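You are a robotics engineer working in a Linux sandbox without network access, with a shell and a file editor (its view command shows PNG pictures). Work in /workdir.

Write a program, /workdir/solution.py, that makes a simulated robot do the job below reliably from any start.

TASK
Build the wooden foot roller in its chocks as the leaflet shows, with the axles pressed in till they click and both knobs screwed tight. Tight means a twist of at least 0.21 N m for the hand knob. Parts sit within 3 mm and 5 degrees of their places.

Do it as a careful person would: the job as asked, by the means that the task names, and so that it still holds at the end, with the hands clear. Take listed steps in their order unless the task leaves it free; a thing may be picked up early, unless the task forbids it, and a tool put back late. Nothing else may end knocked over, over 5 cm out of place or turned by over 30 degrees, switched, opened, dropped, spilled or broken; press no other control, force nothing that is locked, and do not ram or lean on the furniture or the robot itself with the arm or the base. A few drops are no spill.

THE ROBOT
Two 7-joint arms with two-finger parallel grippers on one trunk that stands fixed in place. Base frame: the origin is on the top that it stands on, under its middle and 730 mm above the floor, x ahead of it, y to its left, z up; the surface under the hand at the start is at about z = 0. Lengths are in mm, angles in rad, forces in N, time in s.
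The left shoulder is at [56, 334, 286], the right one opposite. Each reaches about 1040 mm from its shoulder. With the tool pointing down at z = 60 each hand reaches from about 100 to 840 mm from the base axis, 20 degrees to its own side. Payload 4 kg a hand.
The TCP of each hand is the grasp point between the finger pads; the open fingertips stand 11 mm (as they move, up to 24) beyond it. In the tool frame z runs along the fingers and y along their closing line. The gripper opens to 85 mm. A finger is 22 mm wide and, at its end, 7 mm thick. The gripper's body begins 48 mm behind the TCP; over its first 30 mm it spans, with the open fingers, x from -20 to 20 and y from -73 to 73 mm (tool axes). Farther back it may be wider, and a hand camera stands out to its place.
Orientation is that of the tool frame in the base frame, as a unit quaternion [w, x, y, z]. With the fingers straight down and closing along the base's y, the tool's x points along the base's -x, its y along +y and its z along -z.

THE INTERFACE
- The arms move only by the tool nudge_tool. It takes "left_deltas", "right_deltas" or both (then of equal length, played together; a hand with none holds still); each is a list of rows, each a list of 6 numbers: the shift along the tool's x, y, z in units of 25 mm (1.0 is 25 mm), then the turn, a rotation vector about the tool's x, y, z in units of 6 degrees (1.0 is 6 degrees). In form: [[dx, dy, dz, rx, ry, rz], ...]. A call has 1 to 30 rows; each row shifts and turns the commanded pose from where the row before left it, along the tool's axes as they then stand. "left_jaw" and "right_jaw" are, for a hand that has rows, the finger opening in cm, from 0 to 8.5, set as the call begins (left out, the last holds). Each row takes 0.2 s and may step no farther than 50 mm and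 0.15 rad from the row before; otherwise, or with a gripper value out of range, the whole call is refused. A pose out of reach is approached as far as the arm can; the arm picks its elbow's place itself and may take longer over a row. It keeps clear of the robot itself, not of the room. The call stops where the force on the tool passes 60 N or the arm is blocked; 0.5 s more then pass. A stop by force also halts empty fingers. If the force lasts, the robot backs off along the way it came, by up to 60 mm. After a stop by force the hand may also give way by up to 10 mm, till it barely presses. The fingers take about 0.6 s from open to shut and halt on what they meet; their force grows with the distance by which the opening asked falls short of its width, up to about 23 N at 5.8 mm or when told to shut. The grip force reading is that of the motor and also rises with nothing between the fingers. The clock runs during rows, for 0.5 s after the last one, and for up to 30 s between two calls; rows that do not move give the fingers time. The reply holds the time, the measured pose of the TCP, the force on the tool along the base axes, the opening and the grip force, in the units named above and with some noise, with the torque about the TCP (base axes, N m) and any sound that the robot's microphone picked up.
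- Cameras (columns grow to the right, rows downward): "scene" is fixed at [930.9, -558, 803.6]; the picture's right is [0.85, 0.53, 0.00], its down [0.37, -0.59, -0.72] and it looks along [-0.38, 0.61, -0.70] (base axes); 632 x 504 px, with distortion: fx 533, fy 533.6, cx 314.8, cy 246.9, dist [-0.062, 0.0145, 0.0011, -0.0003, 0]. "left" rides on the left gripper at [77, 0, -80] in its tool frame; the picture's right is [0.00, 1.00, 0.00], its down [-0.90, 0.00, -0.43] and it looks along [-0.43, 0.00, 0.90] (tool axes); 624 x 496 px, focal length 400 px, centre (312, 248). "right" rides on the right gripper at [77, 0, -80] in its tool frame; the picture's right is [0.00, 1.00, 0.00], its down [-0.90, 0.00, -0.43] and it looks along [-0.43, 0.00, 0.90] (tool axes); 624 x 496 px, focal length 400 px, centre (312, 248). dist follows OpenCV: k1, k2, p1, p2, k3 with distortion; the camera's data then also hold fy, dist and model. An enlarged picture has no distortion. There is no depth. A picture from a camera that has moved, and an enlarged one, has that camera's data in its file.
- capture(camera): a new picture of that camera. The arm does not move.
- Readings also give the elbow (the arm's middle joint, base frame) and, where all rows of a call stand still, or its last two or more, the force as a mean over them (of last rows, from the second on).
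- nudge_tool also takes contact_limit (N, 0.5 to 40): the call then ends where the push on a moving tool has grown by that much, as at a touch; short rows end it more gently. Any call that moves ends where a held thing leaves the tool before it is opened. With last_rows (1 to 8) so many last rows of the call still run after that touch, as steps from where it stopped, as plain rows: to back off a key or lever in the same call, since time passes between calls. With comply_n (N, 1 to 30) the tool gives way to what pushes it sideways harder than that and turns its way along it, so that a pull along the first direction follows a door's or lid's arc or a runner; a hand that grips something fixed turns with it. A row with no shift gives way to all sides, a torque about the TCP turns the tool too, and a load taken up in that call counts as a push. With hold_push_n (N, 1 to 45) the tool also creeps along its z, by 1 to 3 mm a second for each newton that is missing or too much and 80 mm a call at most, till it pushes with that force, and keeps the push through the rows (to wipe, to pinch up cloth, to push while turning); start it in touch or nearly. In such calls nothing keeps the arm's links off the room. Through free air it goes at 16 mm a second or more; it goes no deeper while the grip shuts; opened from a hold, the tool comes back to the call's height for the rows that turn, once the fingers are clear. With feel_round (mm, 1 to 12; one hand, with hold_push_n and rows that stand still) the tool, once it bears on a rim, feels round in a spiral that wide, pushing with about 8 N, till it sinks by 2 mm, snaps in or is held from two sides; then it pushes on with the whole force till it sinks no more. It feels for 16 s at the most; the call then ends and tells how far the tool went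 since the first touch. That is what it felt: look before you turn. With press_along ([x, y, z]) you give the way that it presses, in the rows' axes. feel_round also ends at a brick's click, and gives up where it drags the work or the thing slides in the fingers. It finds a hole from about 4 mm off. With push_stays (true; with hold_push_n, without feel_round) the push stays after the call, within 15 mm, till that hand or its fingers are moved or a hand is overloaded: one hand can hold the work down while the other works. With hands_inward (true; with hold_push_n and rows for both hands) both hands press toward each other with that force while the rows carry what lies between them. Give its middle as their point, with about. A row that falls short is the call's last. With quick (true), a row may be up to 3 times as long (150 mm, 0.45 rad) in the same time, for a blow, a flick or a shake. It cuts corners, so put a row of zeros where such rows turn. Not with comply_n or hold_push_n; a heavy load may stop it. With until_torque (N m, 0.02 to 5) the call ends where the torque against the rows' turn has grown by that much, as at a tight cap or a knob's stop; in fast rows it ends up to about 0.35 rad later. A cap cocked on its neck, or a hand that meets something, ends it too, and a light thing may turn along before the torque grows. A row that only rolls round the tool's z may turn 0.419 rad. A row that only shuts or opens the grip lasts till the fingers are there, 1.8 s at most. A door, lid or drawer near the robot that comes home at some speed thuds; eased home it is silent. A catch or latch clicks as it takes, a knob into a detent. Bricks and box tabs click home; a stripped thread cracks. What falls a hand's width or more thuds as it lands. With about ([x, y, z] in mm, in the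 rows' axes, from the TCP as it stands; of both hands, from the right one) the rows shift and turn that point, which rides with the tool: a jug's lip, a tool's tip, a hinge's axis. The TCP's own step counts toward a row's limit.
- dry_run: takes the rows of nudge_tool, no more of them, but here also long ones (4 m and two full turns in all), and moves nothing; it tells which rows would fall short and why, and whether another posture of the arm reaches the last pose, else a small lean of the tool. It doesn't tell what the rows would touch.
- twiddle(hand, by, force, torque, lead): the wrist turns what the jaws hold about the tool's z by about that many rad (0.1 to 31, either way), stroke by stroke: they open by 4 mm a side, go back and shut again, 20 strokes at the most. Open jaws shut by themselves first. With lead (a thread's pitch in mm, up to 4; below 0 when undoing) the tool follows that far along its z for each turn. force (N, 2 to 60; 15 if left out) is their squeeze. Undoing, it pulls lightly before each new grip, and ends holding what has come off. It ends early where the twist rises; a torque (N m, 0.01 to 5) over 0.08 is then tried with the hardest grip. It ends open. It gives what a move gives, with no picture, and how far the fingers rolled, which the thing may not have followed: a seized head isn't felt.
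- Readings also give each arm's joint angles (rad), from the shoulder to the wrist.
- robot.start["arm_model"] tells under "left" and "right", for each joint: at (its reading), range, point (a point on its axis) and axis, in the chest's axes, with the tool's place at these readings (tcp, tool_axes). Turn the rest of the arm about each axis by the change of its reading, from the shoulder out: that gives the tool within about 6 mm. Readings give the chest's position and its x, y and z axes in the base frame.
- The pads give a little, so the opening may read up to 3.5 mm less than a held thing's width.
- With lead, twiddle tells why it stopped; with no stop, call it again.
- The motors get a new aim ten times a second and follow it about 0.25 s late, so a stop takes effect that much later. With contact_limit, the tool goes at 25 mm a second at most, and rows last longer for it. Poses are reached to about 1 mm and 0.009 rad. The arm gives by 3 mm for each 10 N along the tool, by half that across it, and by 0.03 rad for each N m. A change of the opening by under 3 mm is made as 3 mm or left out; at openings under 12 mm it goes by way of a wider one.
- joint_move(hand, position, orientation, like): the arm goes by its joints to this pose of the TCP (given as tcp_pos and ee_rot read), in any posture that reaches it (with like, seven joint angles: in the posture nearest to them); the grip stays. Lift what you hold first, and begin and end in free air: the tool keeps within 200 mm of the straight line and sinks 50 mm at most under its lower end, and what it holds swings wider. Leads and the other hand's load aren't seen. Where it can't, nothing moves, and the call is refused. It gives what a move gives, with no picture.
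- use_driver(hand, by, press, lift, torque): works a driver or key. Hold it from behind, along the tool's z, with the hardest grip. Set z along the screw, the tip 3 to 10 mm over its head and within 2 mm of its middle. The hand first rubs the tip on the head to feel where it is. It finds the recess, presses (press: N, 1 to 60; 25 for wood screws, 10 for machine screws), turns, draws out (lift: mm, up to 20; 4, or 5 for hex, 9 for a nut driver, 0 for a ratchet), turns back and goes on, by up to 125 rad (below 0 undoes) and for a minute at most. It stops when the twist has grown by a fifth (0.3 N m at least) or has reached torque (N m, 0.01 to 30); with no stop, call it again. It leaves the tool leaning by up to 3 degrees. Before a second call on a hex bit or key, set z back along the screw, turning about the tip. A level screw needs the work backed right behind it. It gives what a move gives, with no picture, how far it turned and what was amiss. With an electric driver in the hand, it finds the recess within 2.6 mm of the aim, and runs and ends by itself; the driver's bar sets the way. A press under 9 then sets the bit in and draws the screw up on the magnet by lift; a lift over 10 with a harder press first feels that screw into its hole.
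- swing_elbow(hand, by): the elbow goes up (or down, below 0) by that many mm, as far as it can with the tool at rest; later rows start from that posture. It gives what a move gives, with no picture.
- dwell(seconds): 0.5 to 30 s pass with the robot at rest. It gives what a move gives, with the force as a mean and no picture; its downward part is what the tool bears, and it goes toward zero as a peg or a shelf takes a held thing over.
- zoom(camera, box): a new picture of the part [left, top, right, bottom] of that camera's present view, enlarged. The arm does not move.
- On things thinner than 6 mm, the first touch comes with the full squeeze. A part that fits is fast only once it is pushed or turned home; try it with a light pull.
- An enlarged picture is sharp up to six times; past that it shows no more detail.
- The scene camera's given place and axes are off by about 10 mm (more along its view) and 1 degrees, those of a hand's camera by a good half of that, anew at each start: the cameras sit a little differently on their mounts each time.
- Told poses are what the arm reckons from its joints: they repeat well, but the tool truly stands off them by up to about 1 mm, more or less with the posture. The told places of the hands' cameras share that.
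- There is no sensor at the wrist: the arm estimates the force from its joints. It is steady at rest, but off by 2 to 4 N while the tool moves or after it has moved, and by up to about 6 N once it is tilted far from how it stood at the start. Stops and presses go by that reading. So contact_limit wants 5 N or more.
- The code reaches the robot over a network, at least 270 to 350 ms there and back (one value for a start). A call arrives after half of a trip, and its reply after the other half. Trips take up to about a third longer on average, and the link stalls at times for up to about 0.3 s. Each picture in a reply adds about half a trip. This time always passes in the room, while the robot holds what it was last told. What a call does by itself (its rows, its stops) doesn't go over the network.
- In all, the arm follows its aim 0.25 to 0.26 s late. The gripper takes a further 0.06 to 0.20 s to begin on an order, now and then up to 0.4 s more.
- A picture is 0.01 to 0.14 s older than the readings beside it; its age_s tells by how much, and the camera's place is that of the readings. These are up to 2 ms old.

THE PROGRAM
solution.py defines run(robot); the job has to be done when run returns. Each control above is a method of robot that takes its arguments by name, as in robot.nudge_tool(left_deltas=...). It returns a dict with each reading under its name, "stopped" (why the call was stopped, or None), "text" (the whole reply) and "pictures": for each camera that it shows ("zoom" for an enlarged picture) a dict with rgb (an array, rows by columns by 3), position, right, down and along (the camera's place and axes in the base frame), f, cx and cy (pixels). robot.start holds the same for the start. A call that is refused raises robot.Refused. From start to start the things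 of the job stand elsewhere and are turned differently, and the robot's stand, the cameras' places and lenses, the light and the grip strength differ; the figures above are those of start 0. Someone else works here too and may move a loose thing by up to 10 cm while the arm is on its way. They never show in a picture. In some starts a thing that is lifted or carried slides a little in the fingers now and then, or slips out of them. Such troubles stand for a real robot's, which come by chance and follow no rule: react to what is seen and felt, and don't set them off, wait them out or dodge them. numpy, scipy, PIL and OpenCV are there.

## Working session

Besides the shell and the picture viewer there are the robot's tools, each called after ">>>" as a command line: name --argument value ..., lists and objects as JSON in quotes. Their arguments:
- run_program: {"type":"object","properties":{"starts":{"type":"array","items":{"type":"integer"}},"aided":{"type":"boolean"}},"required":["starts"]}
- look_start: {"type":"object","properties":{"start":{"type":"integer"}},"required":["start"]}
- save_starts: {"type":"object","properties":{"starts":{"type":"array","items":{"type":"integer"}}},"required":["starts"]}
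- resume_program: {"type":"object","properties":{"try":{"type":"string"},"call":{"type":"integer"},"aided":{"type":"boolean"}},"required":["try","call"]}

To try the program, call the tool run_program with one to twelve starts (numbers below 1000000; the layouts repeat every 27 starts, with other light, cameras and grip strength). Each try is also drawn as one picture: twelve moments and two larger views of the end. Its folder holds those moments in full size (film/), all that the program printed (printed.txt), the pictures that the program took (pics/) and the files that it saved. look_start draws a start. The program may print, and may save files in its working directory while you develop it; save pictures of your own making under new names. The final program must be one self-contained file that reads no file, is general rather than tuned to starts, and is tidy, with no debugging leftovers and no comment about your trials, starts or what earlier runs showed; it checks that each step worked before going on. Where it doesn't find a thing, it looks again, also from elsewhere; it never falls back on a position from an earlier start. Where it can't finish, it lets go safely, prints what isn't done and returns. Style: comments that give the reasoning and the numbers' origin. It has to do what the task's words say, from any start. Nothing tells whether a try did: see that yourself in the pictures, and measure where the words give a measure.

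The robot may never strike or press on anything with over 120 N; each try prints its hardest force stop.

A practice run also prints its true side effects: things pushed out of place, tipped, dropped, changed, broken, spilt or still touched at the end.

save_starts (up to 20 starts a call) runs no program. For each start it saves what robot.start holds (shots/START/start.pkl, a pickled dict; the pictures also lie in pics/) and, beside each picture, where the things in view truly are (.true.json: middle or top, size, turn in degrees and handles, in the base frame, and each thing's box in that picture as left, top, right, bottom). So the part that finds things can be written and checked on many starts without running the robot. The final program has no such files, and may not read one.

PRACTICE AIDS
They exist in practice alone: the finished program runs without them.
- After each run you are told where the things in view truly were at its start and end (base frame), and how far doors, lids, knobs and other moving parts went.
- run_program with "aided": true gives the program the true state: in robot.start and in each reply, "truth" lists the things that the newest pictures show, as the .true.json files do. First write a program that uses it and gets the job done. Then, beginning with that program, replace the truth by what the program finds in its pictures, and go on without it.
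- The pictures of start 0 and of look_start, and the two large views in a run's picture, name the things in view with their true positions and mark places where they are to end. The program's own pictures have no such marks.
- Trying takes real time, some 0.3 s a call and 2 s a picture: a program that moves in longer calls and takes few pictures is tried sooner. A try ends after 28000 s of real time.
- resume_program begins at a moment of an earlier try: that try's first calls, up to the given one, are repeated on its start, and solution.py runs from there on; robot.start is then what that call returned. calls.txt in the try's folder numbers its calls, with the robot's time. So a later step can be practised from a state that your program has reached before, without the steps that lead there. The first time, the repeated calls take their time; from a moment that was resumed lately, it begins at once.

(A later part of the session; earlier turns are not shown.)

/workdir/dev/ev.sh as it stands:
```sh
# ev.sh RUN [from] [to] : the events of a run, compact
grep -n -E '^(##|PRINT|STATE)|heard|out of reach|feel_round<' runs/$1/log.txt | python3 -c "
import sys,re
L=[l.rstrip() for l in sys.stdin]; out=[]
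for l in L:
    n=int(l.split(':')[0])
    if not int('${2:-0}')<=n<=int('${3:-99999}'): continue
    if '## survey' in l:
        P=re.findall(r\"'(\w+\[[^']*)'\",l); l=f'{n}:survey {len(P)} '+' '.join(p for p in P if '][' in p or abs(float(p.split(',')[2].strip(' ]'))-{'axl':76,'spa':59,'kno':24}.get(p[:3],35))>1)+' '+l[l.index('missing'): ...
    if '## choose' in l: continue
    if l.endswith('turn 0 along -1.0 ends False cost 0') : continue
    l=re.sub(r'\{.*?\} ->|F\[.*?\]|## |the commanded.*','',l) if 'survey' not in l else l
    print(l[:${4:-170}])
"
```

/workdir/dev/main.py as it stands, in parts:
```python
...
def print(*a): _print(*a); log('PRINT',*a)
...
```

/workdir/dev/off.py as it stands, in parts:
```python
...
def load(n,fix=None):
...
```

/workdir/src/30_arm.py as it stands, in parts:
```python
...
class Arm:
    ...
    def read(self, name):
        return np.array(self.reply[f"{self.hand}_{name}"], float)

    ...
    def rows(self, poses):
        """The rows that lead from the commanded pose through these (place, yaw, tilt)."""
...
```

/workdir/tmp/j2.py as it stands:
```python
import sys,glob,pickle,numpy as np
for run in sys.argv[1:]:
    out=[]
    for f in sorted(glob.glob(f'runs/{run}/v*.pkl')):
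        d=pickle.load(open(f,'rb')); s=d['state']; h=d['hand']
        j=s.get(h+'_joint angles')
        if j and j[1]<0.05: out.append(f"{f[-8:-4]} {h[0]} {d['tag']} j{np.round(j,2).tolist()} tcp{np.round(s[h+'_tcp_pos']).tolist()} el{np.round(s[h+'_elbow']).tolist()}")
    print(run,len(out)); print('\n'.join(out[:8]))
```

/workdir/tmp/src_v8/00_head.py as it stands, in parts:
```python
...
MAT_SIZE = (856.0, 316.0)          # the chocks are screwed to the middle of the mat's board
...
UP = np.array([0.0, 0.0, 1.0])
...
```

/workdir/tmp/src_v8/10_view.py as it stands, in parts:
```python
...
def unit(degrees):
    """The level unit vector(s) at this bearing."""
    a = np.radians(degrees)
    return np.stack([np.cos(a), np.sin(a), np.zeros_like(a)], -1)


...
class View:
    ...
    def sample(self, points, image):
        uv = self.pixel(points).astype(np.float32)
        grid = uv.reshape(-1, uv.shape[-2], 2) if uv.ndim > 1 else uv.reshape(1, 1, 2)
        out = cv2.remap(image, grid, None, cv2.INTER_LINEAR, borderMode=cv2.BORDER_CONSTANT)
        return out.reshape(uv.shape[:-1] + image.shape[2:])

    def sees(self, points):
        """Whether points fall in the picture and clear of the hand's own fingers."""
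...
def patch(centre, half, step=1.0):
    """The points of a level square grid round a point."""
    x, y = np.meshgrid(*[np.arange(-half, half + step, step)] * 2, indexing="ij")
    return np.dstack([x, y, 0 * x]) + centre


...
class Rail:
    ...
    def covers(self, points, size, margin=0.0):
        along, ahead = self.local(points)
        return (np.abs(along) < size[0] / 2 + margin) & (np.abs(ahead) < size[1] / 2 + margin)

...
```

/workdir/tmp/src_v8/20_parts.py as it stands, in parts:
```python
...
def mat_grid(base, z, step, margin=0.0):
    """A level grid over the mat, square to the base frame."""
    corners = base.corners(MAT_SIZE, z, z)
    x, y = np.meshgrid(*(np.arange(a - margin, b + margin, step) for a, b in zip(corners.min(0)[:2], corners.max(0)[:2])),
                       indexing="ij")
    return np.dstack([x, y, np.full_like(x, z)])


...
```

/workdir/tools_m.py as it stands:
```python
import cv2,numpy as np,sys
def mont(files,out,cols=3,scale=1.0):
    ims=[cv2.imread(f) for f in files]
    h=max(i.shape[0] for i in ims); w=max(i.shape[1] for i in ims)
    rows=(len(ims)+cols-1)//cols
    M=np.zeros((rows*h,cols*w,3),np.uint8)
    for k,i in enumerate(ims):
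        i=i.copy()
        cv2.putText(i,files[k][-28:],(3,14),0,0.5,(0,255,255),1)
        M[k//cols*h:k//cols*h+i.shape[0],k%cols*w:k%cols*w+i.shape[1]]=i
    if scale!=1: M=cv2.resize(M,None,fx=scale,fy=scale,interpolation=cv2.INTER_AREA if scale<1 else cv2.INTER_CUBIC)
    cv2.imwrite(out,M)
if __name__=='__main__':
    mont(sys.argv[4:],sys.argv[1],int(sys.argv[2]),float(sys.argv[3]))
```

```bash
cd /workdir; grep -c 'leant on' runs/033*/log.txt; grep -c go_home runs/033*/log.txt; tail -22 runs/033_start140/log.txt | cut -c1-230; python3 tmp/j2.py 033_start140 033_start111 033_start127 033_start115; bash dev/ev.sh 033_start141 0 99999 220 | tail -62 | head -30; tail -3 runs/033_start140/calls.txt
```

```text
runs/033_start111/log.txt:0
runs/033_start115/log.txt:0
runs/033_start127/log.txt:0
runs/033_start140/log.txt:0
runs/033_start141/log.txt:0
runs/033_start111/log.txt:4
runs/033_start115/log.txt:4
runs/033_start127/log.txt:8
runs/033_start140/log.txt:8
runs/033_start141/log.txt:68
666.1 l rise<travel<park   -> [483.9, -155.9, 205.7] y89.8 F[1.3, 0.7, 1.3] gap 48.0 
670.8 l travel<park<use   -> [376.1, 539.7, 340.2] y90.3 F[-0.4, -0.6, 1.5] gap 48.0 
673.1 r travel<take<g  {'right_jaw': 8.5} -> [293.2, -443.8, 205.3] y-90.1 F[0.2, -1.2, 0.2] gap 84.6 
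674.5 r travel<take<g   -> [293.9, -444.2, 194.3] y-90.0 F[0.7, -0.1, 0.6] gap 84.6 
   PIC v063 sight
## sight ribbed[293.4, -393.5, 16.0][-0.99, 0.1, 0.0]
677.5 r rise<travel<take   -> [294.2, -444.6, 205.6] y-90.1 F[0.0, -0.7, -0.3] gap 84.6 
681.0 r travel<take<g  {'right_jaw': 5.4} -> [301.9, -393.9, 204.6] y174.0 F[-0.3, 0.0, 0.2] gap 53.8 
682.6 r travel<take<g  {'right_jaw': 5.4} -> [301.6, -393.5, 204.2] y174.1 F[0.4, 0.8, -0.3] gap 53.8 
683.9 r travel<take<g   -> [300.9, -394.2, 169.5] y174.1 F[0.3, -1.1, -0.3] gap 53.8 
685.0 r descend<take<g   -> [300.9, -394.1, 169.7] y174.1 F[0.3, -1.1, -0.3] gap 53.8 
691.5 r touches<descend<take  {'contact_limit': 7.0} -> [301.9, -394.5, 30.2] y173.5 F[0.4, -0.7, -0.8] gap 53.8 
693.6 r set_jaw<close_on<take  {'right_jaw': 0.0} -> [302.1, -394.4, 30.5] y174.1 F[0.6, -0.5, -0.6] gap 32.0 
695.3 r rise<take<g   -> [302.3, -394.4, 55.5] y174.1 F[0.2, 0.9, -0.2] gap 32.0 
697.4 r rise<take<g   -> [301.7, -394.5, 216.4] y174.1 F[0.4, -0.1, -1.5] gap 32.0 
## take True right yaw -186 tilt -30 turn 90 along 0.0 ends False cost 51 load [-0.3  0.  16.9]
699.7 r rise<go_home<unwind   -> [301.9, -394.5, 400.8] y173.7 F[1.0, 1.1, -1.3] gap 32.0 
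PRINT Not finished, as it found no way there; nothing moved. Not done: upper rollers, spacers, top rail, knobs.
702.1 l set_jaw<release<let_go  {'left_jaw': 5.8} -> [376.1, 539.7, 340.1] y90.3 F[-0.8, 0.0, -0.3] gap 58.1 
703.4 l rise<go_home<let_go   -> [376.2, 539.4, 401.0] y90.3 F[0.0, -0.1, 0.1] gap 58.1 
704.7 l go_home<let_go joint_move  -> [381.5, 540.0, 399.7] y89.8 F[0.0, 0.9, 2.5] gap 58.1 
706.2 r rise<go_home<unwind   -> [301.8, -394.4, 400.3] y173.7 F[0.7, 1.1, -1.1] gap 32.0 
033_start140 5
v023 l survey j[-0.42, -0.06, -0.27, 1.9, -0.02, 1.29, 1.73] tcp[334.0, 366.0, 310.0] el[33.0, 324.0, 706.0]
v024 l survey j[-0.24, -0.04, -0.48, 1.88, -0.01, 1.29, 1.33] tcp[334.0, 255.0, 310.0] el[41.0, 332.0, 706.0]
v034 r survey j[-0.6, -0.04, -0.31, 1.89, -0.01, 1.29, 1.86] tcp[334.0, -405.0, 309.0] el[43.0, -325.0, 706.0]
v035 r survey j[-0.42, -0.06, -0.5, 1.9, -0.03, 1.29, 1.49] tcp[334.0, -295.0, 309.0] el[33.0, -325.0, 706.0]
v036 r survey j[-0.2, 0.05, -0.7, 1.82, 0.03, 1.29, 1.06] tcp[334.0, -185.0, 309.0] el[75.0, -340.0, 706.0]
033_start111 0

033_start127 0

033_start115 0

320:sight studded[611.2, 177.8, 35.0]
326:take True left yaw 90 tilt 0 turn 0 along -5.0 ends False cost 25 load [ 0.1 -0.  11.9]
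331:taps studded 29~ [ 0.2 -0.1]
338:sight ribbed[381.2, -264.5, 35.0]
344:take True left yaw 180 tilt 0 turn 0 along -5.0 ends False cost 42 load [ 0.3 -0.  11.1]
349:taps ribbed 29~ [-0.4  0.2]
356:sight ribbed[501.1, 289.6, 35.0]
362:take True left yaw 90 tilt 0 turn 0 along -5.0 ends False cost 25 load [ 0.8  0.  10.6]
367:taps ribbed -0 [0.7 0.8]
374:sight studded[605.1, 123.9, 35.0]
380:take True left yaw 90 tilt 0 turn 0 along -5.0 ends False cost 25 load [-0.5 -0.  12.5]
385:taps studded -0 [0.1 0.3]
392:sight waisted[515.4, 153.6, 35.0]
398:take True left yaw 60 tilt 0 turn 0 along -5.0 ends False cost 26 load [-0.9  0.  10.5]
403:taps waisted 0 [-0.2  0.2]
411:sight studded[588.0, -393.5, 35.0]
417:take True right yaw -90 tilt 0 turn 0 along -5.0 ends False cost 25 load [-1.5  0.  10. ]
422:taps studded 0 [0.3 0.4]
429:sight ribbed[333.3, -275.3, 16.0][-0.99, 0.1, 0.0]
439:take True right yaw -186 tilt -30 turn 90 along 0.0 ends False cost 57 load [-0.2 -0.  16.6]
447:put_down ribbed[547.9, -329.0, 35.0]
454:sight ribbed[548.3, -328.6, 35.0]
460:take True right yaw -90 tilt 0 turn 0 along -5.0 ends False cost 25 load [ 0.5 -0.  11.9]
465:taps ribbed 0 [ 0.1 -0.1]
472:sight spacer[633.1, -195.5, 59.0]
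478:take True right yaw -90 tilt 0 turn 0 along 19.0 ends False cost 25 load [ 0.   0.  35.6]
483:taps spacer -0 [0.1 0.2]
490:sight spacer[633.3, 44.4, 59.0]
496:take True right yaw -90 tilt 0 turn 0 along 19.0 ends False cost 25 load [-0.3  0.  34.9]
501:taps spacer 0 [0.  0.1]
336 703.4 s nudge_tool
337 704.7 s joint_move
338 706.2 s nudge_tool
```

```bash
cd /workdir && cat src/20_parts.py
```

```text
# ---------------------------------------------------------------------------
# The loose parts
# ---------------------------------------------------------------------------

class Part:
    """A round part: its kind, its middle and its axis, which points to the end that belongs on top."""

    def __init__(self, kind, middle, axis=UP):
        self.kind, self.middle, self.axis = kind, np.array(middle, float), axis
        self.radius, self.length = SIZES[kind]

    @property
    def upright(self):
        return self.axis[2] > 0.5

    @property
    def lying(self):
        return abs(self.axis[2]) < 0.5

    @property
    def top(self):
        return self.middle + UP * (self.radius if self.lying else self.length / 2)

    def extent(self, way):
        """How far it reaches from its middle in this direction."""
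        return abs(self.axis @ way) * self.length / 2 + np.linalg.norm(np.cross(self.axis, way)) * self.radius

    def spine(self):
        """Points along its axis, from end to end."""
        return self.middle + np.linspace(-0.5, 0.5, 13)[:, None] * self.length * self.axis


class Block:
    """Something solid: a level rectangle, widened all round by a radius and filled up to its top."""

    def __init__(self, place, size=(0.0, 0.0), radius=0.0):
        self.place, self.size, self.radius, self.top = place, size, radius, place.middle[2]

    @staticmethod
    def of(part):
        if part.lying:
            return Block(Rail(part.top, bearing(part.axis)), (part.length, 2 * part.radius))
        return Block(Rail(part.top, 0), radius=part.radius)

    def beside(self, points):
        along, ahead = np.abs(self.place.local(points))
        return np.hypot(np.maximum(along - self.size[0] / 2, 0), np.maximum(ahead - self.size[1] / 2, 0)) - self.radius

    def distance(self, points):
        return np.hypot(np.maximum(self.beside(points), 0), np.maximum(points[..., 2] - self.top, 0))

    def corners(self):
        return self.place.corners(np.add(self.size, 2 * self.radius + 2), MAT_TOP, self.top)


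class Ground:
    """What a loose part may rest on: the table, the mat round the base rail, and the flat-topped bars on it."""

    def __init__(self, base, bars):
        self.base, self.bars = base, bars
        self.levels = sorted({0.0, MAT_TOP} | {bar.top for bar in bars})

    def height(self, points, margin=0.0):
        mat = MAT_TOP * self.base.covers(points, MAT_SIZE, 5)
        return np.max([mat] + [bar.top * (bar.beside(points) <= margin) for bar in self.bars], 0)

    def is_near(self, point):
        """Whether a part may have got there from the mat. The table ends 43 mm ahead of it."""
        return self.base.covers(point, MAT_SIZE, 100) and self.base.local(point)[1] < MAT_SIZE[1] / 2 + 50

    def is_flat_under(self, part):
        """Whether a lying part lies level, and doesn't lean on an edge."""
        return np.ptp(self.height(part.spine(), part.radius / 4)) == 0

    def underside(self, part, along):
        """The height of a lying part's underside at a place along it: it bridges the pair of points that bear it highest."""
        heights, places = self.height(part.spine()), np.linspace(-0.5, 0.5, 13) * part.length
        slopes = [((heights[j] - heights[i]) / (places[j] - places[i]), i) for i in range(6) for j in range(7, 13)]
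        slope, i = max(slopes, key=lambda line: heights[line[1]] - line[0] * places[line[1]])
        return max(heights[i] + slope * (along - places[i]), self.height(part.middle + along * part.axis))


def rim(view, bore):
    """The radius at which most spokes from a bore cross an edge, and how strong that edge is."""
    steps = np.arange(6.5, 21, 0.25)
    profile = np.log(view.sample(bore + unit(np.arange(0, 360, 10))[:, None] * steps[:, None], view.rgb) + 8)
    slope = 4 * np.linalg.norm(ndimage.gaussian_filter1d(profile, 2.5, axis=1, order=1, mode="nearest"), axis=2)
    strength = np.percentile(ndimage.maximum_filter1d(slope, 7, axis=1), 45, axis=0) * (steps >= 8.5)
    return steps[strength.argmax()], strength.max()


def bores(view, ground):
    """The tops of upright rollers and spacers, as (kind, a point on the line of sight).

    All are measured at the height of a roller's top, where a spacer's 10 mm rim looks like 11 to 13.
    A hole in a rail has no rim. The limits lie between the figures measured for each kind.
    """
    found = []
    for spot in small_spots(view, view.plan(MAT_TOP + SIZES["ribbed"][1]), 0.3):
        bore, radius, share = fit_circle(view, spot, BORE_RADIUS)
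        if share < 0.85 or not 3.5 < radius < 5.8 or not view.sees(bore + 9 * unit(np.arange(0, 360, 45))).all():
            continue
        red, green, blue = np.median(view.sample(bore + 7.8 * unit(np.arange(0, 360, 15)), view.rgb), 0) + 6
        edge, strength = rim(view, bore)
        if strength < 0.1 or not 10.4 < edge < 18.5 or green > 1.05 * red or blue < 0.5 * green:
            continue
        if np.log(red / green) + 0.5 * np.log(red / view.light) > 0.58 and red > 1.4 * green:
            kind = "waisted"
        elif green < 1.35 * view.light:
            kind = "studded"
        else:
            kind = "ribbed" if edge > 14.5 else "spacer"
        found.append((kind, bore))
    return found


def painted(view, blocks, grid):
    """Which points of a grid the picture shows covered by these blocks."""
    mask = np.zeros(view.red.shape, np.uint8)
    for corners in (block.corners() for block in blocks):
        if ((corners - view.pos) @ view.rot[:, 2]).min() > 20:
            cv2.fillConvexPoly(mask, cv2.convexHull(np.clip(view.pixel(corners), -1e4, 1e4).astype(np.int32)), 255)
    return view.sample(grid, mask) > 127


def likeness(view, ground, grid, kind):
    """How like this kind's colour each point of a grid is, from 0 to 1. The limits lie between measured colours."""
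    red, green, blue = np.moveaxis(cv2.GaussianBlur(view.sample(grid, view.rgb), (0, 0), 0.8) + 6, -1, 0)
    if kind == "waisted":
        like = (red > 1.6 * green) & (blue > 0.6 * green)
    elif kind == "studded":
        like = (red > 1.03 * green) & (red < 1.75 * green) & (blue > 0.62 * green) & (red < 1.05 * view.light)
    elif kind == "knob":
        like = (red < 1.1 * green) & (red > 0.85 * green) & (green < 1.5 * view.light)
    elif kind == "axle":
        like = (red < 1.13 * green) & (red > 0.88 * green) & (blue > 0.89 * green) & (blue > 0.9 * view.light)
    else:   # bare wood is told well from the mat, and from the duller table; before a bar it counts as a half
        under = view.drop(grid, MAT_TOP)
        on_mat, table = (ground.base.covers(under, MAT_SIZE, margin) for margin in (-6, 36))
        table &= ~on_mat & view.sees(grid) & (red > green)
        like = (red > 0.95 * green) & (red < 1.6 * green) & (blue > 0.4 * green) & (red > 0.8 * view.light)
        beside = np.clip(((red - blue) / np.median((red - blue)[table]) - 1.05) / 0.3, 0, 1) if table.any() else 0.5
        like = like * np.where(painted(view, ground.bars, grid), 0.5, np.where(on_mat, 1.0, beside))
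    return (like * view.sees(grid)).astype(np.float32)


def black_spots(view, ground):
    """The knobs, as points at half their height: blots of their size that are dark, and neither green nor brown."""
    grid = view.plan(MAT_TOP + SIZES["knob"][1] / 2, 2.0)
    black = likeness(view, ground, grid, "knob") > 0
    reach = ndimage.distance_transform_edt(ndimage.binary_closing(black)) * 2.0
    found = []
    for ij in peaks(cv2.GaussianBlur(reach, (0, 0), 2), 8.0, 13):
        round_it = grid[ij] + max(30, 1.5 * reach[ij]) * unit(np.arange(0, 360, 15))
        still_black = ndimage.map_coordinates(black, ((round_it - grid[0, 0])[:, :2] / 2).T, order=0)
        if reach[ij] < 27 and still_black.mean() < 0.2 and view.sees(round_it).mean() > 0.7:
            found.append(("knob", grid[ij]))
    return found


def axle_tops(view, ground):
    """The pale tops of axles that stand on the mat, short of its edge, over which the leaflet's white may lean."""
    tops = small_spots(view, view.plan(MAT_TOP + SIZES["axle"][1]), pale=True)
    return [("axle", top) for top in tops
            if ground.base.covers(top, MAT_SIZE, -25) and view.sample(top, view.rgb)[2] > 1.1 * view.light]


def upright_parts(views, ground, finder, tolerance=3.5, least=2):
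    """The loose upright parts that so many views at least show at the same place; not what sits on an axle or a rod.

    The finder gives points on the lines of sight to their tops, or to knobs' middles; the height follows from the ground.
    """
    parts, sightings = [], [(view, kind, point) for view in views for kind, point in finder(view, ground)]
    while sightings:
        best = [], None, None
        for (view, kind, point), floor in itertools.product(sightings, ground.levels):
            length = SIZES[kind][1]
            z = floor + (length / 2 if kind == "knob" else length)
            place = view.drop(point, z)
            if ground.height(place) == floor:
                near = {v: (v, k, p) for v, k, p in sightings
                        if SIZES[k] == SIZES[kind] and level(v.drop(p, z) - place) < tolerance}
                if len(near) > len(best[0]):
                    best = list(near.values()), z, floor + length / 2
        near, z, half = best
        if len(near) < least:
            break
        sightings = [s for s in sightings if not any(s[2] is point for _, _, point in near)]
        kinds, place = [kind for _, kind, _ in near], np.median([v.drop(p, z) for v, _, p in near], 0)
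        # A real part shows in every view that looks steeply down on it; a lying roller's end fools only a few.
        steep = sum(v.sees(place + 9 * unit(np.arange(0, 360, 45))).all() and level(v.pos - place) < 0.75 * (v.pos[2] - z)
                    for v in views)
        if len(near) >= min(0.75 * steep, 5) and all(level(place - part.middle) > 20 for part in parts):
            parts.append(Part(max(kinds, key=kinds.count), at_height(place, half)))
    return [part for part in parts if ground.is_near(part.middle)
            and all(level(part.middle - ground.base.point(place)) > 10 for place in TOP_PLACES)]


def fit_outline(views, corners, middle, reach=6.0):
    """Shifts and turns a convex thing on the mat, given by its corners, till its outline lies where the green ends.

    Gives the shift, the turn about `middle`, and the share of the outline in view that fits within 1 mm.
    """
    shift, turn, share = np.zeros(3), 0.0, 0.0
    top = corners[:, 2].max()
    for slack in (reach, reach, 3.0, 2.0, 1.5):
        placed = Rotation.from_euler("z", turn, degrees=True).apply(corners - middle) + middle + shift
        terms, misses, in_view = [], [], 0
        for view in views:
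            hull = cv2.convexHull(view.drop(placed, top)[:, :2].astype(np.float32))[:, 0].astype(float)
            sides = np.roll(hull, -1, 0) - hull
            run = np.r_[0, np.cumsum(np.linalg.norm(sides, axis=1))]
            at = np.arange(0.5, run[-1], 1.5)
            side = np.searchsorted(run, at) - 1
            way = sides[side] / np.diff(run)[side, None]
            points = np.c_[hull[side] + way * (at - run[side])[:, None], np.full(len(at), top)]
            outward = np.c_[way[:, 1], -way[:, 0], np.zeros(len(at))]
            steps = np.arange(-slack - 2, slack + 2.01, 0.1)
            line = points[:, None] + outward[:, None] * steps[:, None]
            profile, seen = view.sample(line, view.green), view.sees(line[:, [0, -1]]).all(1)
            slope = ndimage.gaussian_filter1d(np.clip(profile, -0.1, 0.3), 6, axis=1, order=1, mode="nearest")
            good = seen & (profile[:, 0] < GREEN) & (profile[:, -1] > GREEN)
            lever = np.cross(points - middle - shift, outward)[:, 2]
            terms.append(np.c_[outward[:, :2], np.radians(lever)][good])
            misses.append(steps[slope.argmax(1)][good])
            in_view += seen.sum()
        terms, misses = np.concatenate(terms), np.concatenate(misses)
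        if len(misses) < 12:
            return shift, turn, 0.0
        # The fourth unknown lets the whole outline swell, as blur makes it; the last rows keep unseen ways at rest.
        terms = np.r_[np.c_[terms, np.ones(len(terms))], np.diag([0.3, 0.3, 0.3, 2.0])]
        misses, weight = np.r_[misses, np.zeros(4)], np.ones(len(terms))
        for _ in range(10):
            fit = np.linalg.lstsq(terms * weight[:, None], misses * weight, rcond=None)[0]
            weight[:-4] = 1 / np.sqrt(1 + ((misses - terms @ fit)[:-4] / 0.5) ** 2)
        shift[:2] += fit[:2]
        turn += fit[2]
        share = np.sum(np.abs(misses - terms @ fit)[:-4] < 1.0) / in_view
    return shift, turn, float(share)


def bar_kernel(length, width, angle, step):
    """A level rectangle as weights that sum to one, on a grid of this step."""
    half = int(np.hypot(length, width) / 2 / step) + 1
    x, y = np.mgrid[-half:half + 1, -half:half + 1] * step
    along, across = x * unit(angle)[0] + y * unit(angle)[1], y * unit(angle)[0] - x * unit(angle)[1]
    weights = np.clip((length / 2 - np.abs(along)) / step + 0.5, 0, 1) * np.clip((width / 2 - np.abs(across)) / step + 0.5, 0, 1)
    return (weights / weights.sum()).astype(np.float32), along


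def bar_mean(image, length, width, angle, step):
    return cv2.filter2D(image.astype(np.float32), -1, bar_kernel(length, width, angle, step)[0], borderType=cv2.BORDER_CONSTANT)


def mat_grid(base, z, step, margin=0.0):
    """A level grid over the mat, square to the base frame."""
    corners = base.corners(MAT_SIZE, z, z)
    x, y = np.meshgrid(*(np.arange(a - margin, b + margin, step) for a, b in zip(corners.min(0)[:2], corners.max(0)[:2])),
                       indexing="ij")
    return np.dstack([x, y, np.full_like(x, z)])


def wood_map(views, grid):
    """The share of the views that show bright wood at each point of a grid."""
    seen = np.array([v.sees(grid) for v in views])
    wood = np.array([(v.sample(grid, v.green) < GREEN / 2) & (v.sample(grid, v.red) > 1.1 * v.light) for v in views])
    return (wood & seen).sum(0) / np.maximum(seen.sum(0), 1)


def find_bar(views, base, size, top, others):
    """The wooden bar of this size on the mat, away from the chocks and from other bars (each a place and a size)."""
    step = 3.0
    grid = mat_grid(base, top, step)
    wood = wood_map(views, grid) * base.covers(grid, MAT_SIZE, -3)
    for place, extent in [(base, CHOCKS_SIZE)] + others:
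        wood[place.covers(grid, extent)] = 0
    best = 0.0, None
    for angle in np.arange(0, 180, 3.0):
        inside, wider = (bar_mean(wood, size[0] + extra, size[1] + extra, angle, step) for extra in (0, 30))
        score = inside - 0.5 * (wider * (size[0] + 30) * (size[1] + 30) / (size[0] * size[1]) - inside)
        ij = np.unravel_index(score.argmax(), score.shape)
        if score[ij] > best[0]:
            best = score[ij], Rail(grid[ij], angle)
    return refine_bar(views, best[1], size) if best[0] > 0.6 else None


def refine_bar(views, bar, size):
    """The bar's place from its outline, or None if it isn't where it was thought to be."""
    shift, turn, share = fit_outline(views, bar.corners(size, MAT_TOP, bar.middle[2]), bar.middle)
    return Rail(bar.middle + shift, bar.angle + turn) if share > 0.3 else None


def sight_upright(view, part):
    """An upright part as a close picture shows it, within 12 mm of where it is thought to be; else None."""
    if part.kind == "axle":
        tops = small_spots(view, patch(part.top, 22), 0.15, pale=True)
    else:
        circles = [fit_circle(view, spot, BORE_RADIUS) for spot in small_spots(view, patch(part.top, 22))]
        tops = [bore for bore, radius, share in circles if share > 0.75 and abs(radius - BORE_RADIUS) < 0.8]
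    return next((Part(part.kind, at_height(top, part.middle[2])) for top in tops if level(top - part.top) < 12), None)


def ribs(view, grid, angle, step):
    """How purely (0 to 1) and how strongly the back of a roller lying at each point of a grid would show ribs.

    They show best in blue, which bright light doesn't wash out. Stripes that run on beside the roller don't count.
    """
    def tone(ripple, length):
        window, along = bar_kernel(length, 4, angle, step)
        waves = (window * wave(2 * np.pi * along / RIB_PITCH) for wave in (np.cos, np.sin))
        return sum(cv2.filter2D(ripple, -1, wave.astype(np.float32)) ** 2 for wave in waves)

    across, blue = unit(angle + 90), np.log(view.rgb[..., 2] + 8)
    lines = [view.sample(grid + 15 * (x * across + z * UP), blue) for z, x, _ in unit(np.arange(-40, 41, 20))]
    ripples = np.array([line - bar_mean(line, RIB_PITCH, step, angle, step) for line in lines])
    inner = tone(ripples.mean(0), 5 * RIB_PITCH)
    beside = np.minimum(*(ndimage.shift(inner, s * 32 / step * across[:2], order=1) for s in (-1, 1)))
    power = bar_mean((ripples ** 2).mean(0), 5 * RIB_PITCH, 4, angle, step) + 0.015 ** 2
    return np.sqrt(2 * np.maximum(inner - beside, 0) / power), np.sqrt(tone(ripples.mean(0), SIZES["ribbed"][1]))


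def lying_spots(view, ground, kind, blocks, near=None):
    """Parts of this kind that lie on their side, as (score, part), best first, leaving out what the blocks cover.

    Without `near` the whole picture is searched coarsely, else 30 mm round that point finely.
    """
    radius, length = SIZES[kind]
    width = 5.0 if kind == "axle" else 2 * radius   # an axle's flanks mirror what it lies on
    if near is None:
        step, turn = 1.5, min(10, 500 / length)
        grid = view.plan(MAT_TOP + radius, step, 250)
    else:
        step, turn = 1.0, min(3, 150 / length)
        grid = patch(near, length / 2 + 60)
    seen = view.sees(grid)
    free = seen & ~painted(view, blocks, grid)
    like = likeness(view, ground, grid, kind) * free
    maybe = np.maximum(like, ~seen)
    angles, scores, tones = np.arange(0, 180, turn), [], []
    for angle in angles:
        inside = bar_mean(like, length, width, angle, step)
        share = width * length / ((width + 14) * (length + 14))
        scores.append(inside - (bar_mean(maybe, length + 14, width + 14, angle, step) - share * inside) / (1 - share))
        if kind == "axle":   # the pale edge of a sheet runs on beyond the ends
            scores[-1] -= 3 * bar_mean(maybe, 1.4 * length, width, angle, step) - 3 * inside / 1.4
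        if kind == "ribbed":
            tones.append(np.multiply(ribs(view, grid, angle, step), bar_mean(free, length, width, angle, step) > 0.8))
    if kind == "ribbed":   # before wood only its ribs show it, strongest over its middle; edges mimic them up to 0.6
        purity, strength = np.moveaxis(tones, 1, 0)
        strength = strength * (purity > 0.6)
        strongest = ndimage.maximum_filter(strength.max(0), int(40 / step)) + 1e-6
        scores = np.maximum(scores, purity * strength / strongest - 0.1)
    best, best_angle = np.max(scores, 0), angles[np.argmax(scores, 0)]
    found = []
    for ij in peaks(best, 0.5, int(30 / step)):
        middle = view.drop(grid[ij], ground.height(grid[ij]) + radius)
        if ground.is_near(middle) and (near is None or level(middle - near) < 30):
            found.append((float(best[ij]), Part(kind, middle, unit(best_angle[ij]))))
    return found


def lying_parts(views, ground, kind, blocks, count, doubted):
    """Up to so many lying parts of this kind: those on which most views agree best.

    Far behind the mat the leaflet's drawings may mimic them, so such places count less, as do those tried in vain.
    """
    spots = [spot for view in views for spot in lying_spots(view, ground, kind, blocks)]

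    def support(part):
        return sum(score - 0.45 for score, other in spots
                   if level(other.middle - part.middle) < 14 and abs(other.axis @ part.axis) > 0.9)

    def merit(spot):
        score, part = spot
        doubts = sum(level(place - part.middle) < 25 for place in doubted) + 2 * (not ground.base.covers(part.middle, MAT_SIZE, 50))
        return (score + support(part)) / 2 ** doubts

    parts = []
    for _, part in sorted(spots, key=merit, reverse=True):
        if support(part) > 0.15 and all(Block.of(other).beside(part.middle) > 0.8 * part.radius for other in parts):
            parts.append(part)
    return parts[:count]


def pointed(view, ground, part):
    """A lying axle or knob with its axis turned to its top: its outline ends abruptly at the other, flat end."""
    along, across = np.mgrid[-8:8.1:0.25, -part.radius - 3:part.radius + 3.1:0.25]
    ends = []
    for way in (part.axis, -part.axis):
        grid = part.middle + (along[..., None] - part.length / 2) * way + across[..., None] * np.cross(UP, way)
        rise = ndimage.gaussian_filter1d(likeness(view, ground, grid, part.kind).sum(1), 3, order=1, mode="nearest")
        ends.append((rise.max(), along[rise.argmax(), 0], way))
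    _, shift, way = max(ends, key=lambda end: end[0])
    return Part(part.kind, part.middle + shift * way, way)


def sight_lying(view, ground, part, blocks):
    """A lying part as a picture from straight above shows it, as (score, part); else (0, None)."""
    spots = lying_spots(view, ground, part.kind, blocks, part.middle)
    if not spots:
        return 0.0, None
    score, seen = spots[0]
    if part.kind in ONE_WAY_UP:
        return score, pointed(view, ground, seen)
    return score, Part(part.kind, seen.middle, seen.axis * np.copysign(1, seen.axis @ part.axis))


def sight_knob(view, ground, part):
    """A knob from straight above: a rectangle if it lies, else a disc, with a black middle if it is upside down."""
    step, floor = 0.5, ground.height(part.middle)
    grid = patch(at_height(part.middle, floor + part.length - 3), 50, step)   # at the height of its dome's rim
    spokes = np.hypot(*np.mgrid[-46:47, -46:47]) * step
    disc, ring = spokes < 15.5, (spokes >= 15.5) & (spokes < 22.5)
    score = cv2.filter2D(likeness(view, ground, grid, "knob"), -1, (disc / disc.sum() - ring / ring.sum()).astype(np.float32))
    ij = np.unravel_index(score.argmax(), score.shape)
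    as_lying, lying = sight_lying(view, ground, part, [])
    if score[ij] < max(as_lying, 0.6):
        return lying
    core, face = (np.median(view.sample(grid[ij] + r * unit(np.arange(0, 360, 30)), view.red)) for r in (2, 9))
    return Part("knob", at_height(grid[ij], floor + part.length / 2), UP if core > 0.6 * face else -UP)


def held_tip(view, depth):
    """How far along the tool's x a held axle's tip is, given how far beyond the TCP it is; None if it doesn't show.

    The near half of its rim ends its outline. That edge measures 0.3 or more in log colour, and others mostly under 0.2.
    """
    offsets, arc = np.arange(-14, 14.1, 0.25), unit(np.arange(-75, 76, 15))
    middles = offsets[:, None, None] * [1, 0, 0] + [0, 0, depth]
    inner, outer = (np.log(view.sample(view.tool_pos + (middles + radius * arc) @ view.tool_rot.T, view.rgb) + 8)
                    for radius in (3.2, 4.6))
    edge = np.percentile(np.linalg.norm(inner - outer, axis=2), 30, axis=1)
    return offsets[edge.argmax()] if edge.max() > 0.25 else None
```

```bash
cd /workdir && bash dev/ev.sh 033_start141 500 99999 260 | head -30; grep -n 'PIC' runs/033_start141/log.txt | sed -n '68,90p' | tr '\n' ' '; grep -n '## survey' runs/033_start141/log.txt | head -2 | cut -c1-900
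```

```text
501:taps spacer 0 [0.  0.1]
518:taps rail -0 [ 0.2 -0.3]
524:is_down True 137.0
530:PRINT Setback: the knob part is not where it was seen.
598:survey 0  missing {'knob': 2}
600:PRINT Setback: parts are missing: 2 knob.
667:survey 0  missing {'knob': 2}
669:PRINT Setback: parts are missing: 2 knob.
736:survey 0  missing {'knob': 2}
738:PRINT Setback: parts are missing: 2 knob.
805:survey 1 knob[552.8, 226.1, 28.0][0.34, 0.94, 0.0] missing {'knob': 1}
810:PRINT Setback: the knob part is not where it was seen.
877:survey 1 knob[553.7, 226.3, 28.0][0.17, 0.98, 0.0] missing {'knob': 1}
882:PRINT Setback: the knob part is not where it was seen.
949:survey 0  missing {'knob': 2}
951:PRINT Setback: parts are missing: 2 knob.
1018:survey 1 knob[444.4, 283.0, 28.0][1.0, 0.0, 0.0] missing {'knob': 1}
1023:PRINT Setback: the knob part is not where it was seen.
1090:survey 1 knob[553.0, 219.6, 28.0][0.17, 0.98, 0.0] missing {'knob': 1}
1095:PRINT Setback: the knob part is not where it was seen.
1162:survey 1 knob[557.7, 226.8, 28.0][-0.17, 0.98, 0.0] missing {'knob': 1}
1167:PRINT Setback: the knob part is not where it was seen.
1234:survey 1 knob[554.8, 219.1, 28.0][0.0, 1.0, 0.0] missing {'knob': 1}
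1239:PRINT Setback: the knob part is not where it was seen.
1306:survey 1 knob[449.6, 280.4, 28.0][-0.34, 0.94, 0.0] missing {'knob': 1}
1311:PRINT Setback: the knob part is not where it was seen.
1378:survey 1 knob[558.8, 226.3, 28.0][-0.34, 0.94, 0.0] missing {'knob': 1}
1383:PRINT Setback: the knob part is not where it was seen.
1450:survey 0  missing {'knob': 2}
1452:PRINT Setback: parts are missing: 2 knob.
510:   PIC v068 grip_top_rail 529:   PIC v069 sight 537:   PIC v070 survey 539:   PIC v071 survey 541:   PIC v072 survey 543:   PIC v073 survey 545:   PIC v074 survey 548:   PIC v075 survey 550:   PIC v076 survey 552:   PIC v077 survey 554:   PIC v078 survey 556:   PIC v079 survey 558:   PIC v080 survey 560:   PIC v081 survey 562:   PIC v082 survey 564:   PIC v083 survey 566:   PIC v084 survey 568:   PIC v085 survey 570:   PIC v086 survey 572:   PIC v087 survey 574:   PIC v088 survey 576:   PIC v089 survey 579:   PIC v090 survey 92:## survey ['studded[510.5, -436.1, 35.0]', 'ribbed[501.2, 289.6, 35.0]', 'ribbed[615.2, 312.6, 35.0]', 'waisted[515.3, 153.4, 35.0]', 'studded[611.3, 177.6, 35.0]', 'studded[587.4, -392.9, 35.0]', 'waisted[569.4, -281.1, 35.0]', 'studded[605.2, 123.6, 35.0]', 'spacer[632.6, -195.1, 59.0]', 'ribbed[380.4, -264.6, 35.0]', 'spacer[633.2, 44.8, 59.0]', 'axle[437.0, -465.7, 76.0]', 'axle[437.0, -420.7, 76.0]', 'axle[437.0, -375.7, 76.0]', 'axle[437.1, -330.7, 76.0]', 'axle[437.1, -285.7, 76.0]', 'ribbed[332.3, -270.3, 16.0][-0.98, 0.17, 0.0]', 'knob[554.9, 222.0, 28.0][0.0, 1.0, 0.0]'] stand (array([ 437. , -375.7,   36. ]), np.float64(89.95036055706093)) top (array([444.4, -45. ,  28. ]), np.float64(87.77773555583684)) missing {'knob': 1}
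598:## survey [] stand (array([ 437.2, -375.1,   36. ]), np.float64(89.96262753958149)) top (array([532.5, -75.4, 138. ]), np.float64(90.22160627342724)) missing {'knob': 2}
```

```bash
cd /workdir && R=runs/033_start141; python3 tools_m.py tmp/o.png 2 1 $R/v069.png $R/v072.png $R/v073.png $R/v080.png; cat dev/off.py
```

```text
import glob,pickle,sys,os,time
import numpy as np,cv2
for _f in sorted(glob.glob('/workdir/src/*.py')): exec(compile(open(_f).read(),_f,'exec'),globals())
def load(n,fix=None):
    d=pickle.load(open(n+'.pkl','rb')); d['rgb']=cv2.imread(n+'.png')[...,::-1]; h=d['hand']; st=d['state']; rail=None
    if 'fix' in d:
        fx=d['fix']; rail=d['rail'] and Rail(*d['rail'])
        if rail is None:
            for f in sorted(glob.glob(os.path.dirname(n)+'/v*.pkl')):
                e=pickle.load(open(f,'rb'))
                if e['hand']==h and e['rail']: fx=e['fix']; rail=Rail(*e['rail']); break
    else:
        x=np.load(os.path.dirname(n)+f'/fix_{h[0]}.npy'); fx=x[:6]; rail=Rail(x[6:9],x[9])
    v=View(d,np.array(st[h+'_tcp_pos']),st[h+'_finger_gap'],fx if fix is None else fix); v.truth=d.get('truth'); v.name=n; v.d=d; v.rail=rail; return v
def shot(s,h):
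    d=pickle.load(open(f'/workdir/shots/{s}/start.pkl','rb')); return View(d['pictures'][h],np.array(d[h+'_tcp_pos']),d[h+'_finger_gap'],np.zeros(6))
def surveys():
    out={}
    for d in sorted(glob.glob('/workdir/runs/008*')): out[d[-11:]]=[load(f'{d}/{h}{i}') for h in 'lr' for i in range(7)]
    for d in sorted(glob.glob('/workdir/runs/009*')): out[d[-11:]]=[load(f'{d}/v{i:03d}') for i in range(1,21)]
    return out
def truths(vs):
    th={}
    for v in vs:
        for t in v.truth or []: th[(t['name'],tuple(np.round(np.array(t['centre'])/4)))]=t
    return list(th.values())
def tile(ims,cols,out):
    h=max(i.shape[0] for i in ims); w=max(i.shape[1] for i in ims); M=np.zeros(((len(ims)+cols-1)//cols*h,cols*w,3),np.uint8)
    for k,i in enumerate(ims): M[k//cols*h:k//cols*h+i.shape[0],k%cols*w:k%cols*w+i.shape[1]]=np.clip(i,0,255)
    cv2.imwrite(out,M[...,::-1])
```

View /workdir/tmp/o.png

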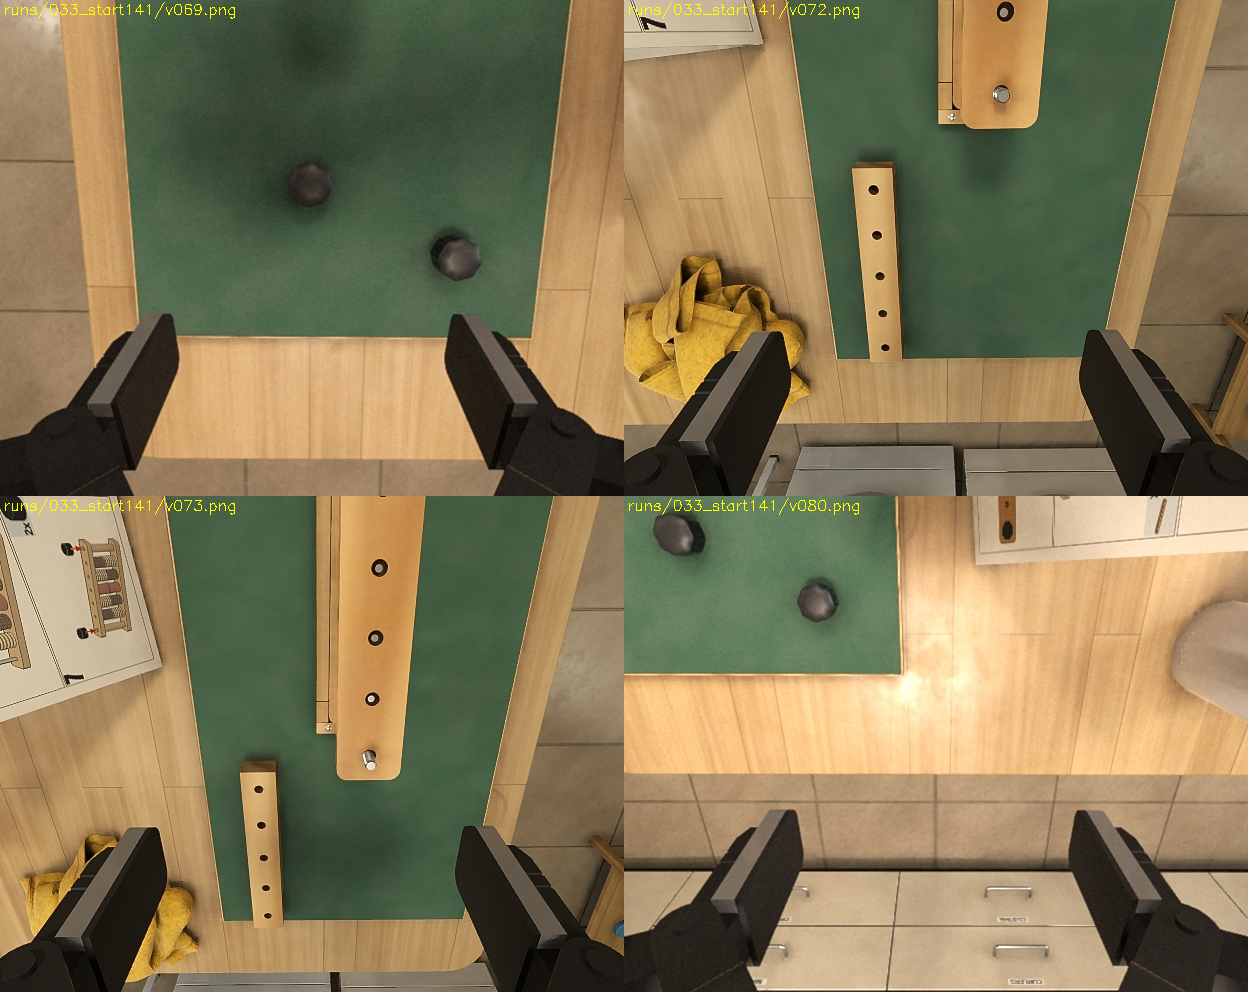

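```bash
cd /workdir && cat > tmp/cast.py <<'E'
import sys; sys.path.insert(0,'dev')
from off import *
import re
seen=set(); rows=[]
for d in sorted(glob.glob('runs/0[1-3]*_start*')):
    st=d.split('start')[1]
    if st in seen or not os.path.exists(d+'/v030.pkl') or not os.path.exists(d+'/log.txt'): continue
    log=open(d+'/log.txt').read()
    m=re.search(r"## survey (\[.*?\]) stand",log)
    if not m: continue
    seen.add(st)
    parts=[(k,np.array(eval(p))) for k,p in re.findall(r"'(\w+)(\[[^\]]*\])'",m.group(1))]
    if st=='141': parts+=[('knob',np.array([555,231,24.])),('knob',np.array([446,284,24.]))]
    pics=re.findall(r'PIC (v\d+) survey',log[:m.start()])[:10]
    for h in('left','right'):
        mats=[];kn=[];fi=[]
        for p in pics:
            try: v=load(d+'/'+p)
            except Exception as e: continue
            if v.d['hand']!=h: continue
            g=mat_grid(v.rail,12,8.).reshape(-1,3); g=g[v.rail.covers(g,MAT_SIZE,-10)]; g=g[v.sees(g)]
            c=v.sample(g,cv2.GaussianBlur(v.rgb,(0,0),1.5)); c=c[np.log((c[:,1]+6)/(c[:,0]+6))>0.1]
            mats.append(np.median(c,0))
            for k,q in parts:
                if k=='knob' and v.sees(q+12*unit(np.arange(0,360,45))).all(): kn.append(np.median(v.sample(patch(q+8*UP,7).reshape(-1,3),v.rgb),0))
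            fi.append(np.median(v.rgb[455:490,20:70].reshape(-1,3),0))
        if not mats: continue
        f=lambda c:(np.log((c[1]+6)/(c[0]+6)),np.log((c[2]+6)/(c[1]+6)),c[1])
        M=np.array([f(c) for c in mats]); K=np.array([f(c) for c in kn]) if kn else np.full((1,3),np.nan)
        rows.append((int(st),h,*np.median(M,0),np.ptp(M[:,0]),*np.median(K,0),K[:,0].min(),K[:,0].max(),d))
pickle.dump(rows,open('tmp/cast.pkl','wb'))
rows.sort(key=lambda r:r[2])
for r in rows[:14]+rows[14:-14:6]+rows[-14:]: print(r[0],r[1][0],'mat %.2f %.2f %3.0f spread %.2f | knob %.2f %.2f %3.0f  [%.2f %.2f]'%r[2:-1])
A=np.array([r[2:-1] for r in rows]); print(len(A),np.nanmean(A,0).round(3),np.nanstd(A,0).round(3))
k=~np.isnan(A[:,4]); print(np.polyfit(A[k,0],A[k,4],1),np.std(A[k,4]-np.polyval(np.polyfit(A[k,0],A[k,4],1),A[k,0])),np.polyfit(A[k,1],A[k,5],1))
E
time python3 tmp/cast.py
```

```text
141 l mat 0.24 -0.30 103 spread 0.01 | knob -0.11 -0.10  90  [-0.12 -0.10]
70 l mat 0.24 -0.25 113 spread 0.01 | knob -0.07 -0.07  95  [-0.07 -0.06]
74 l mat 0.26 -0.22  98 spread 0.01 | knob -0.06 -0.04  81  [-0.07 -0.05]
80 l mat 0.26 -0.21 138 spread 0.01 | knob -0.06 -0.03 130  [-0.06 -0.05]
119 l mat 0.27 -0.22 121 spread 0.01 | knob -0.05 -0.05 119  [-0.05 -0.04]
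80 r mat 0.27 -0.21 118 spread 0.02 | knob nan nan nan  [nan nan]
141 r mat 0.27 -0.30  87 spread 0.02 | knob nan nan nan  [nan nan]
74 r mat 0.27 -0.26 113 spread 0.02 | knob nan nan nan  [nan nan]
39 r mat 0.27 -0.21 112 spread 0.02 | knob nan nan nan  [nan nan]
77 r mat 0.28 -0.21  96 spread 0.02 | knob nan nan nan  [nan nan]
56 r mat 0.28 -0.22  84 spread 0.01 | knob nan nan nan  [nan nan]
70 r mat 0.28 -0.25 112 spread 0.00 | knob nan nan nan  [nan nan]
66 l mat 0.29 -0.24 100 spread 0.02 | knob -0.03 -0.05  74  [-0.04 -0.02]
119 r mat 0.29 -0.23  96 spread 0.02 | knob nan nan nan  [nan nan]
62 r mat 0.29 -0.22  94 spread 0.01 | knob nan nan nan  [nan nan]
52 r mat 0.30 -0.21 105 spread 0.02 | knob nan nan nan  [nan nan]
87 l mat 0.30 -0.17 131 spread 0.01 | knob -0.02 0.00 113  [-0.03 -0.02]
32 r mat 0.31 -0.19  97 spread 0.03 | knob nan nan nan  [nan nan]
71 l mat 0.31 -0.17 111 spread 0.01 | knob 0.00 0.02  96  [-0.00 0.01]
128 r mat 0.31 -0.19 138 spread 0.01 | knob nan nan nan  [nan nan]
72 r mat 0.32 -0.20  92 spread 0.02 | knob nan nan nan  [nan nan]
36 l mat 0.32 -0.18 104 spread 0.01 | knob 0.00 0.00  92  [-0.00 0.01]
65 l mat 0.33 -0.15 102 spread 0.01 | knob -0.00 0.04  84  [-0.01 0.01]
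122 r mat 0.34 -0.24 103 spread 0.01 | knob nan nan nan  [nan nan]
37 l mat 0.35 -0.18 108 spread 0.01 | knob 0.02 0.01  87  [0.01 0.03]
68 r mat 0.36 -0.14 104 spread 0.01 | knob nan nan nan  [nan nan]
46 r mat 0.37 -0.12 104 spread 0.01 | knob nan nan nan  [nan nan]
33 l mat 0.37 -0.18 102 spread 0.02 | knob 0.03 0.01  76  [0.02 0.04]
27 l mat 0.37 -0.11 100 spread 0.01 | knob 0.04 0.08  76  [0.03 0.04]
64 r mat 0.37 -0.12  91 spread 0.01 | knob nan nan nan  [nan nan]
84 l mat 0.38 -0.15 110 spread 0.02 | knob 0.04 0.04  99  [0.04 0.05]
69 l mat 0.38 -0.17  91 spread 0.02 | knob 0.03 0.03  66  [0.02 0.04]
72 l mat 0.38 -0.14 118 spread 0.02 | knob 0.05 0.04  90  [0.05 0.06]
27 r mat 0.39 -0.11  95 spread 0.02 | knob nan nan nan  [nan nan]
36 r mat 0.39 -0.20  99 spread 0.03 | knob nan nan nan  [nan nan]
46 l mat 0.39 -0.10 127 spread 0.02 | knob 0.06 0.08 117  [0.06 0.07]
55 r mat 0.39 -0.18 108 spread 0.02 | knob nan nan nan  [nan nan]
33 r mat 0.41 -0.16  96 spread 0.01 | knob nan nan nan  [nan nan]
75 l mat 0.41 -0.09 104 spread 0.03 | knob 0.07 0.10  90  [0.06 0.08]
75 r mat 0.42 -0.09  89 spread 0.02 | knob nan nan nan  [nan nan]
98 [ 3.24000e-01 -1.88000e-01  1.07039e+02  1.60000e-02 -5.00000e-03
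  1.00000e-03  8.98970e+01 -1.20000e-02  2.00000e-03] [3.7000e-02 4.3000e-02 1.2228e+01 7.0000e-03 3.5000e-02 4.3000e-02
 1.4741e+01 3.6000e-02 3.4000e-02]
[ 0.91440911 -0.30027188] 0.009317575206846307 [0.98244506 0.18262792]
real	0m19.955s
user	0m16.411s
sys	0m1.543s
```

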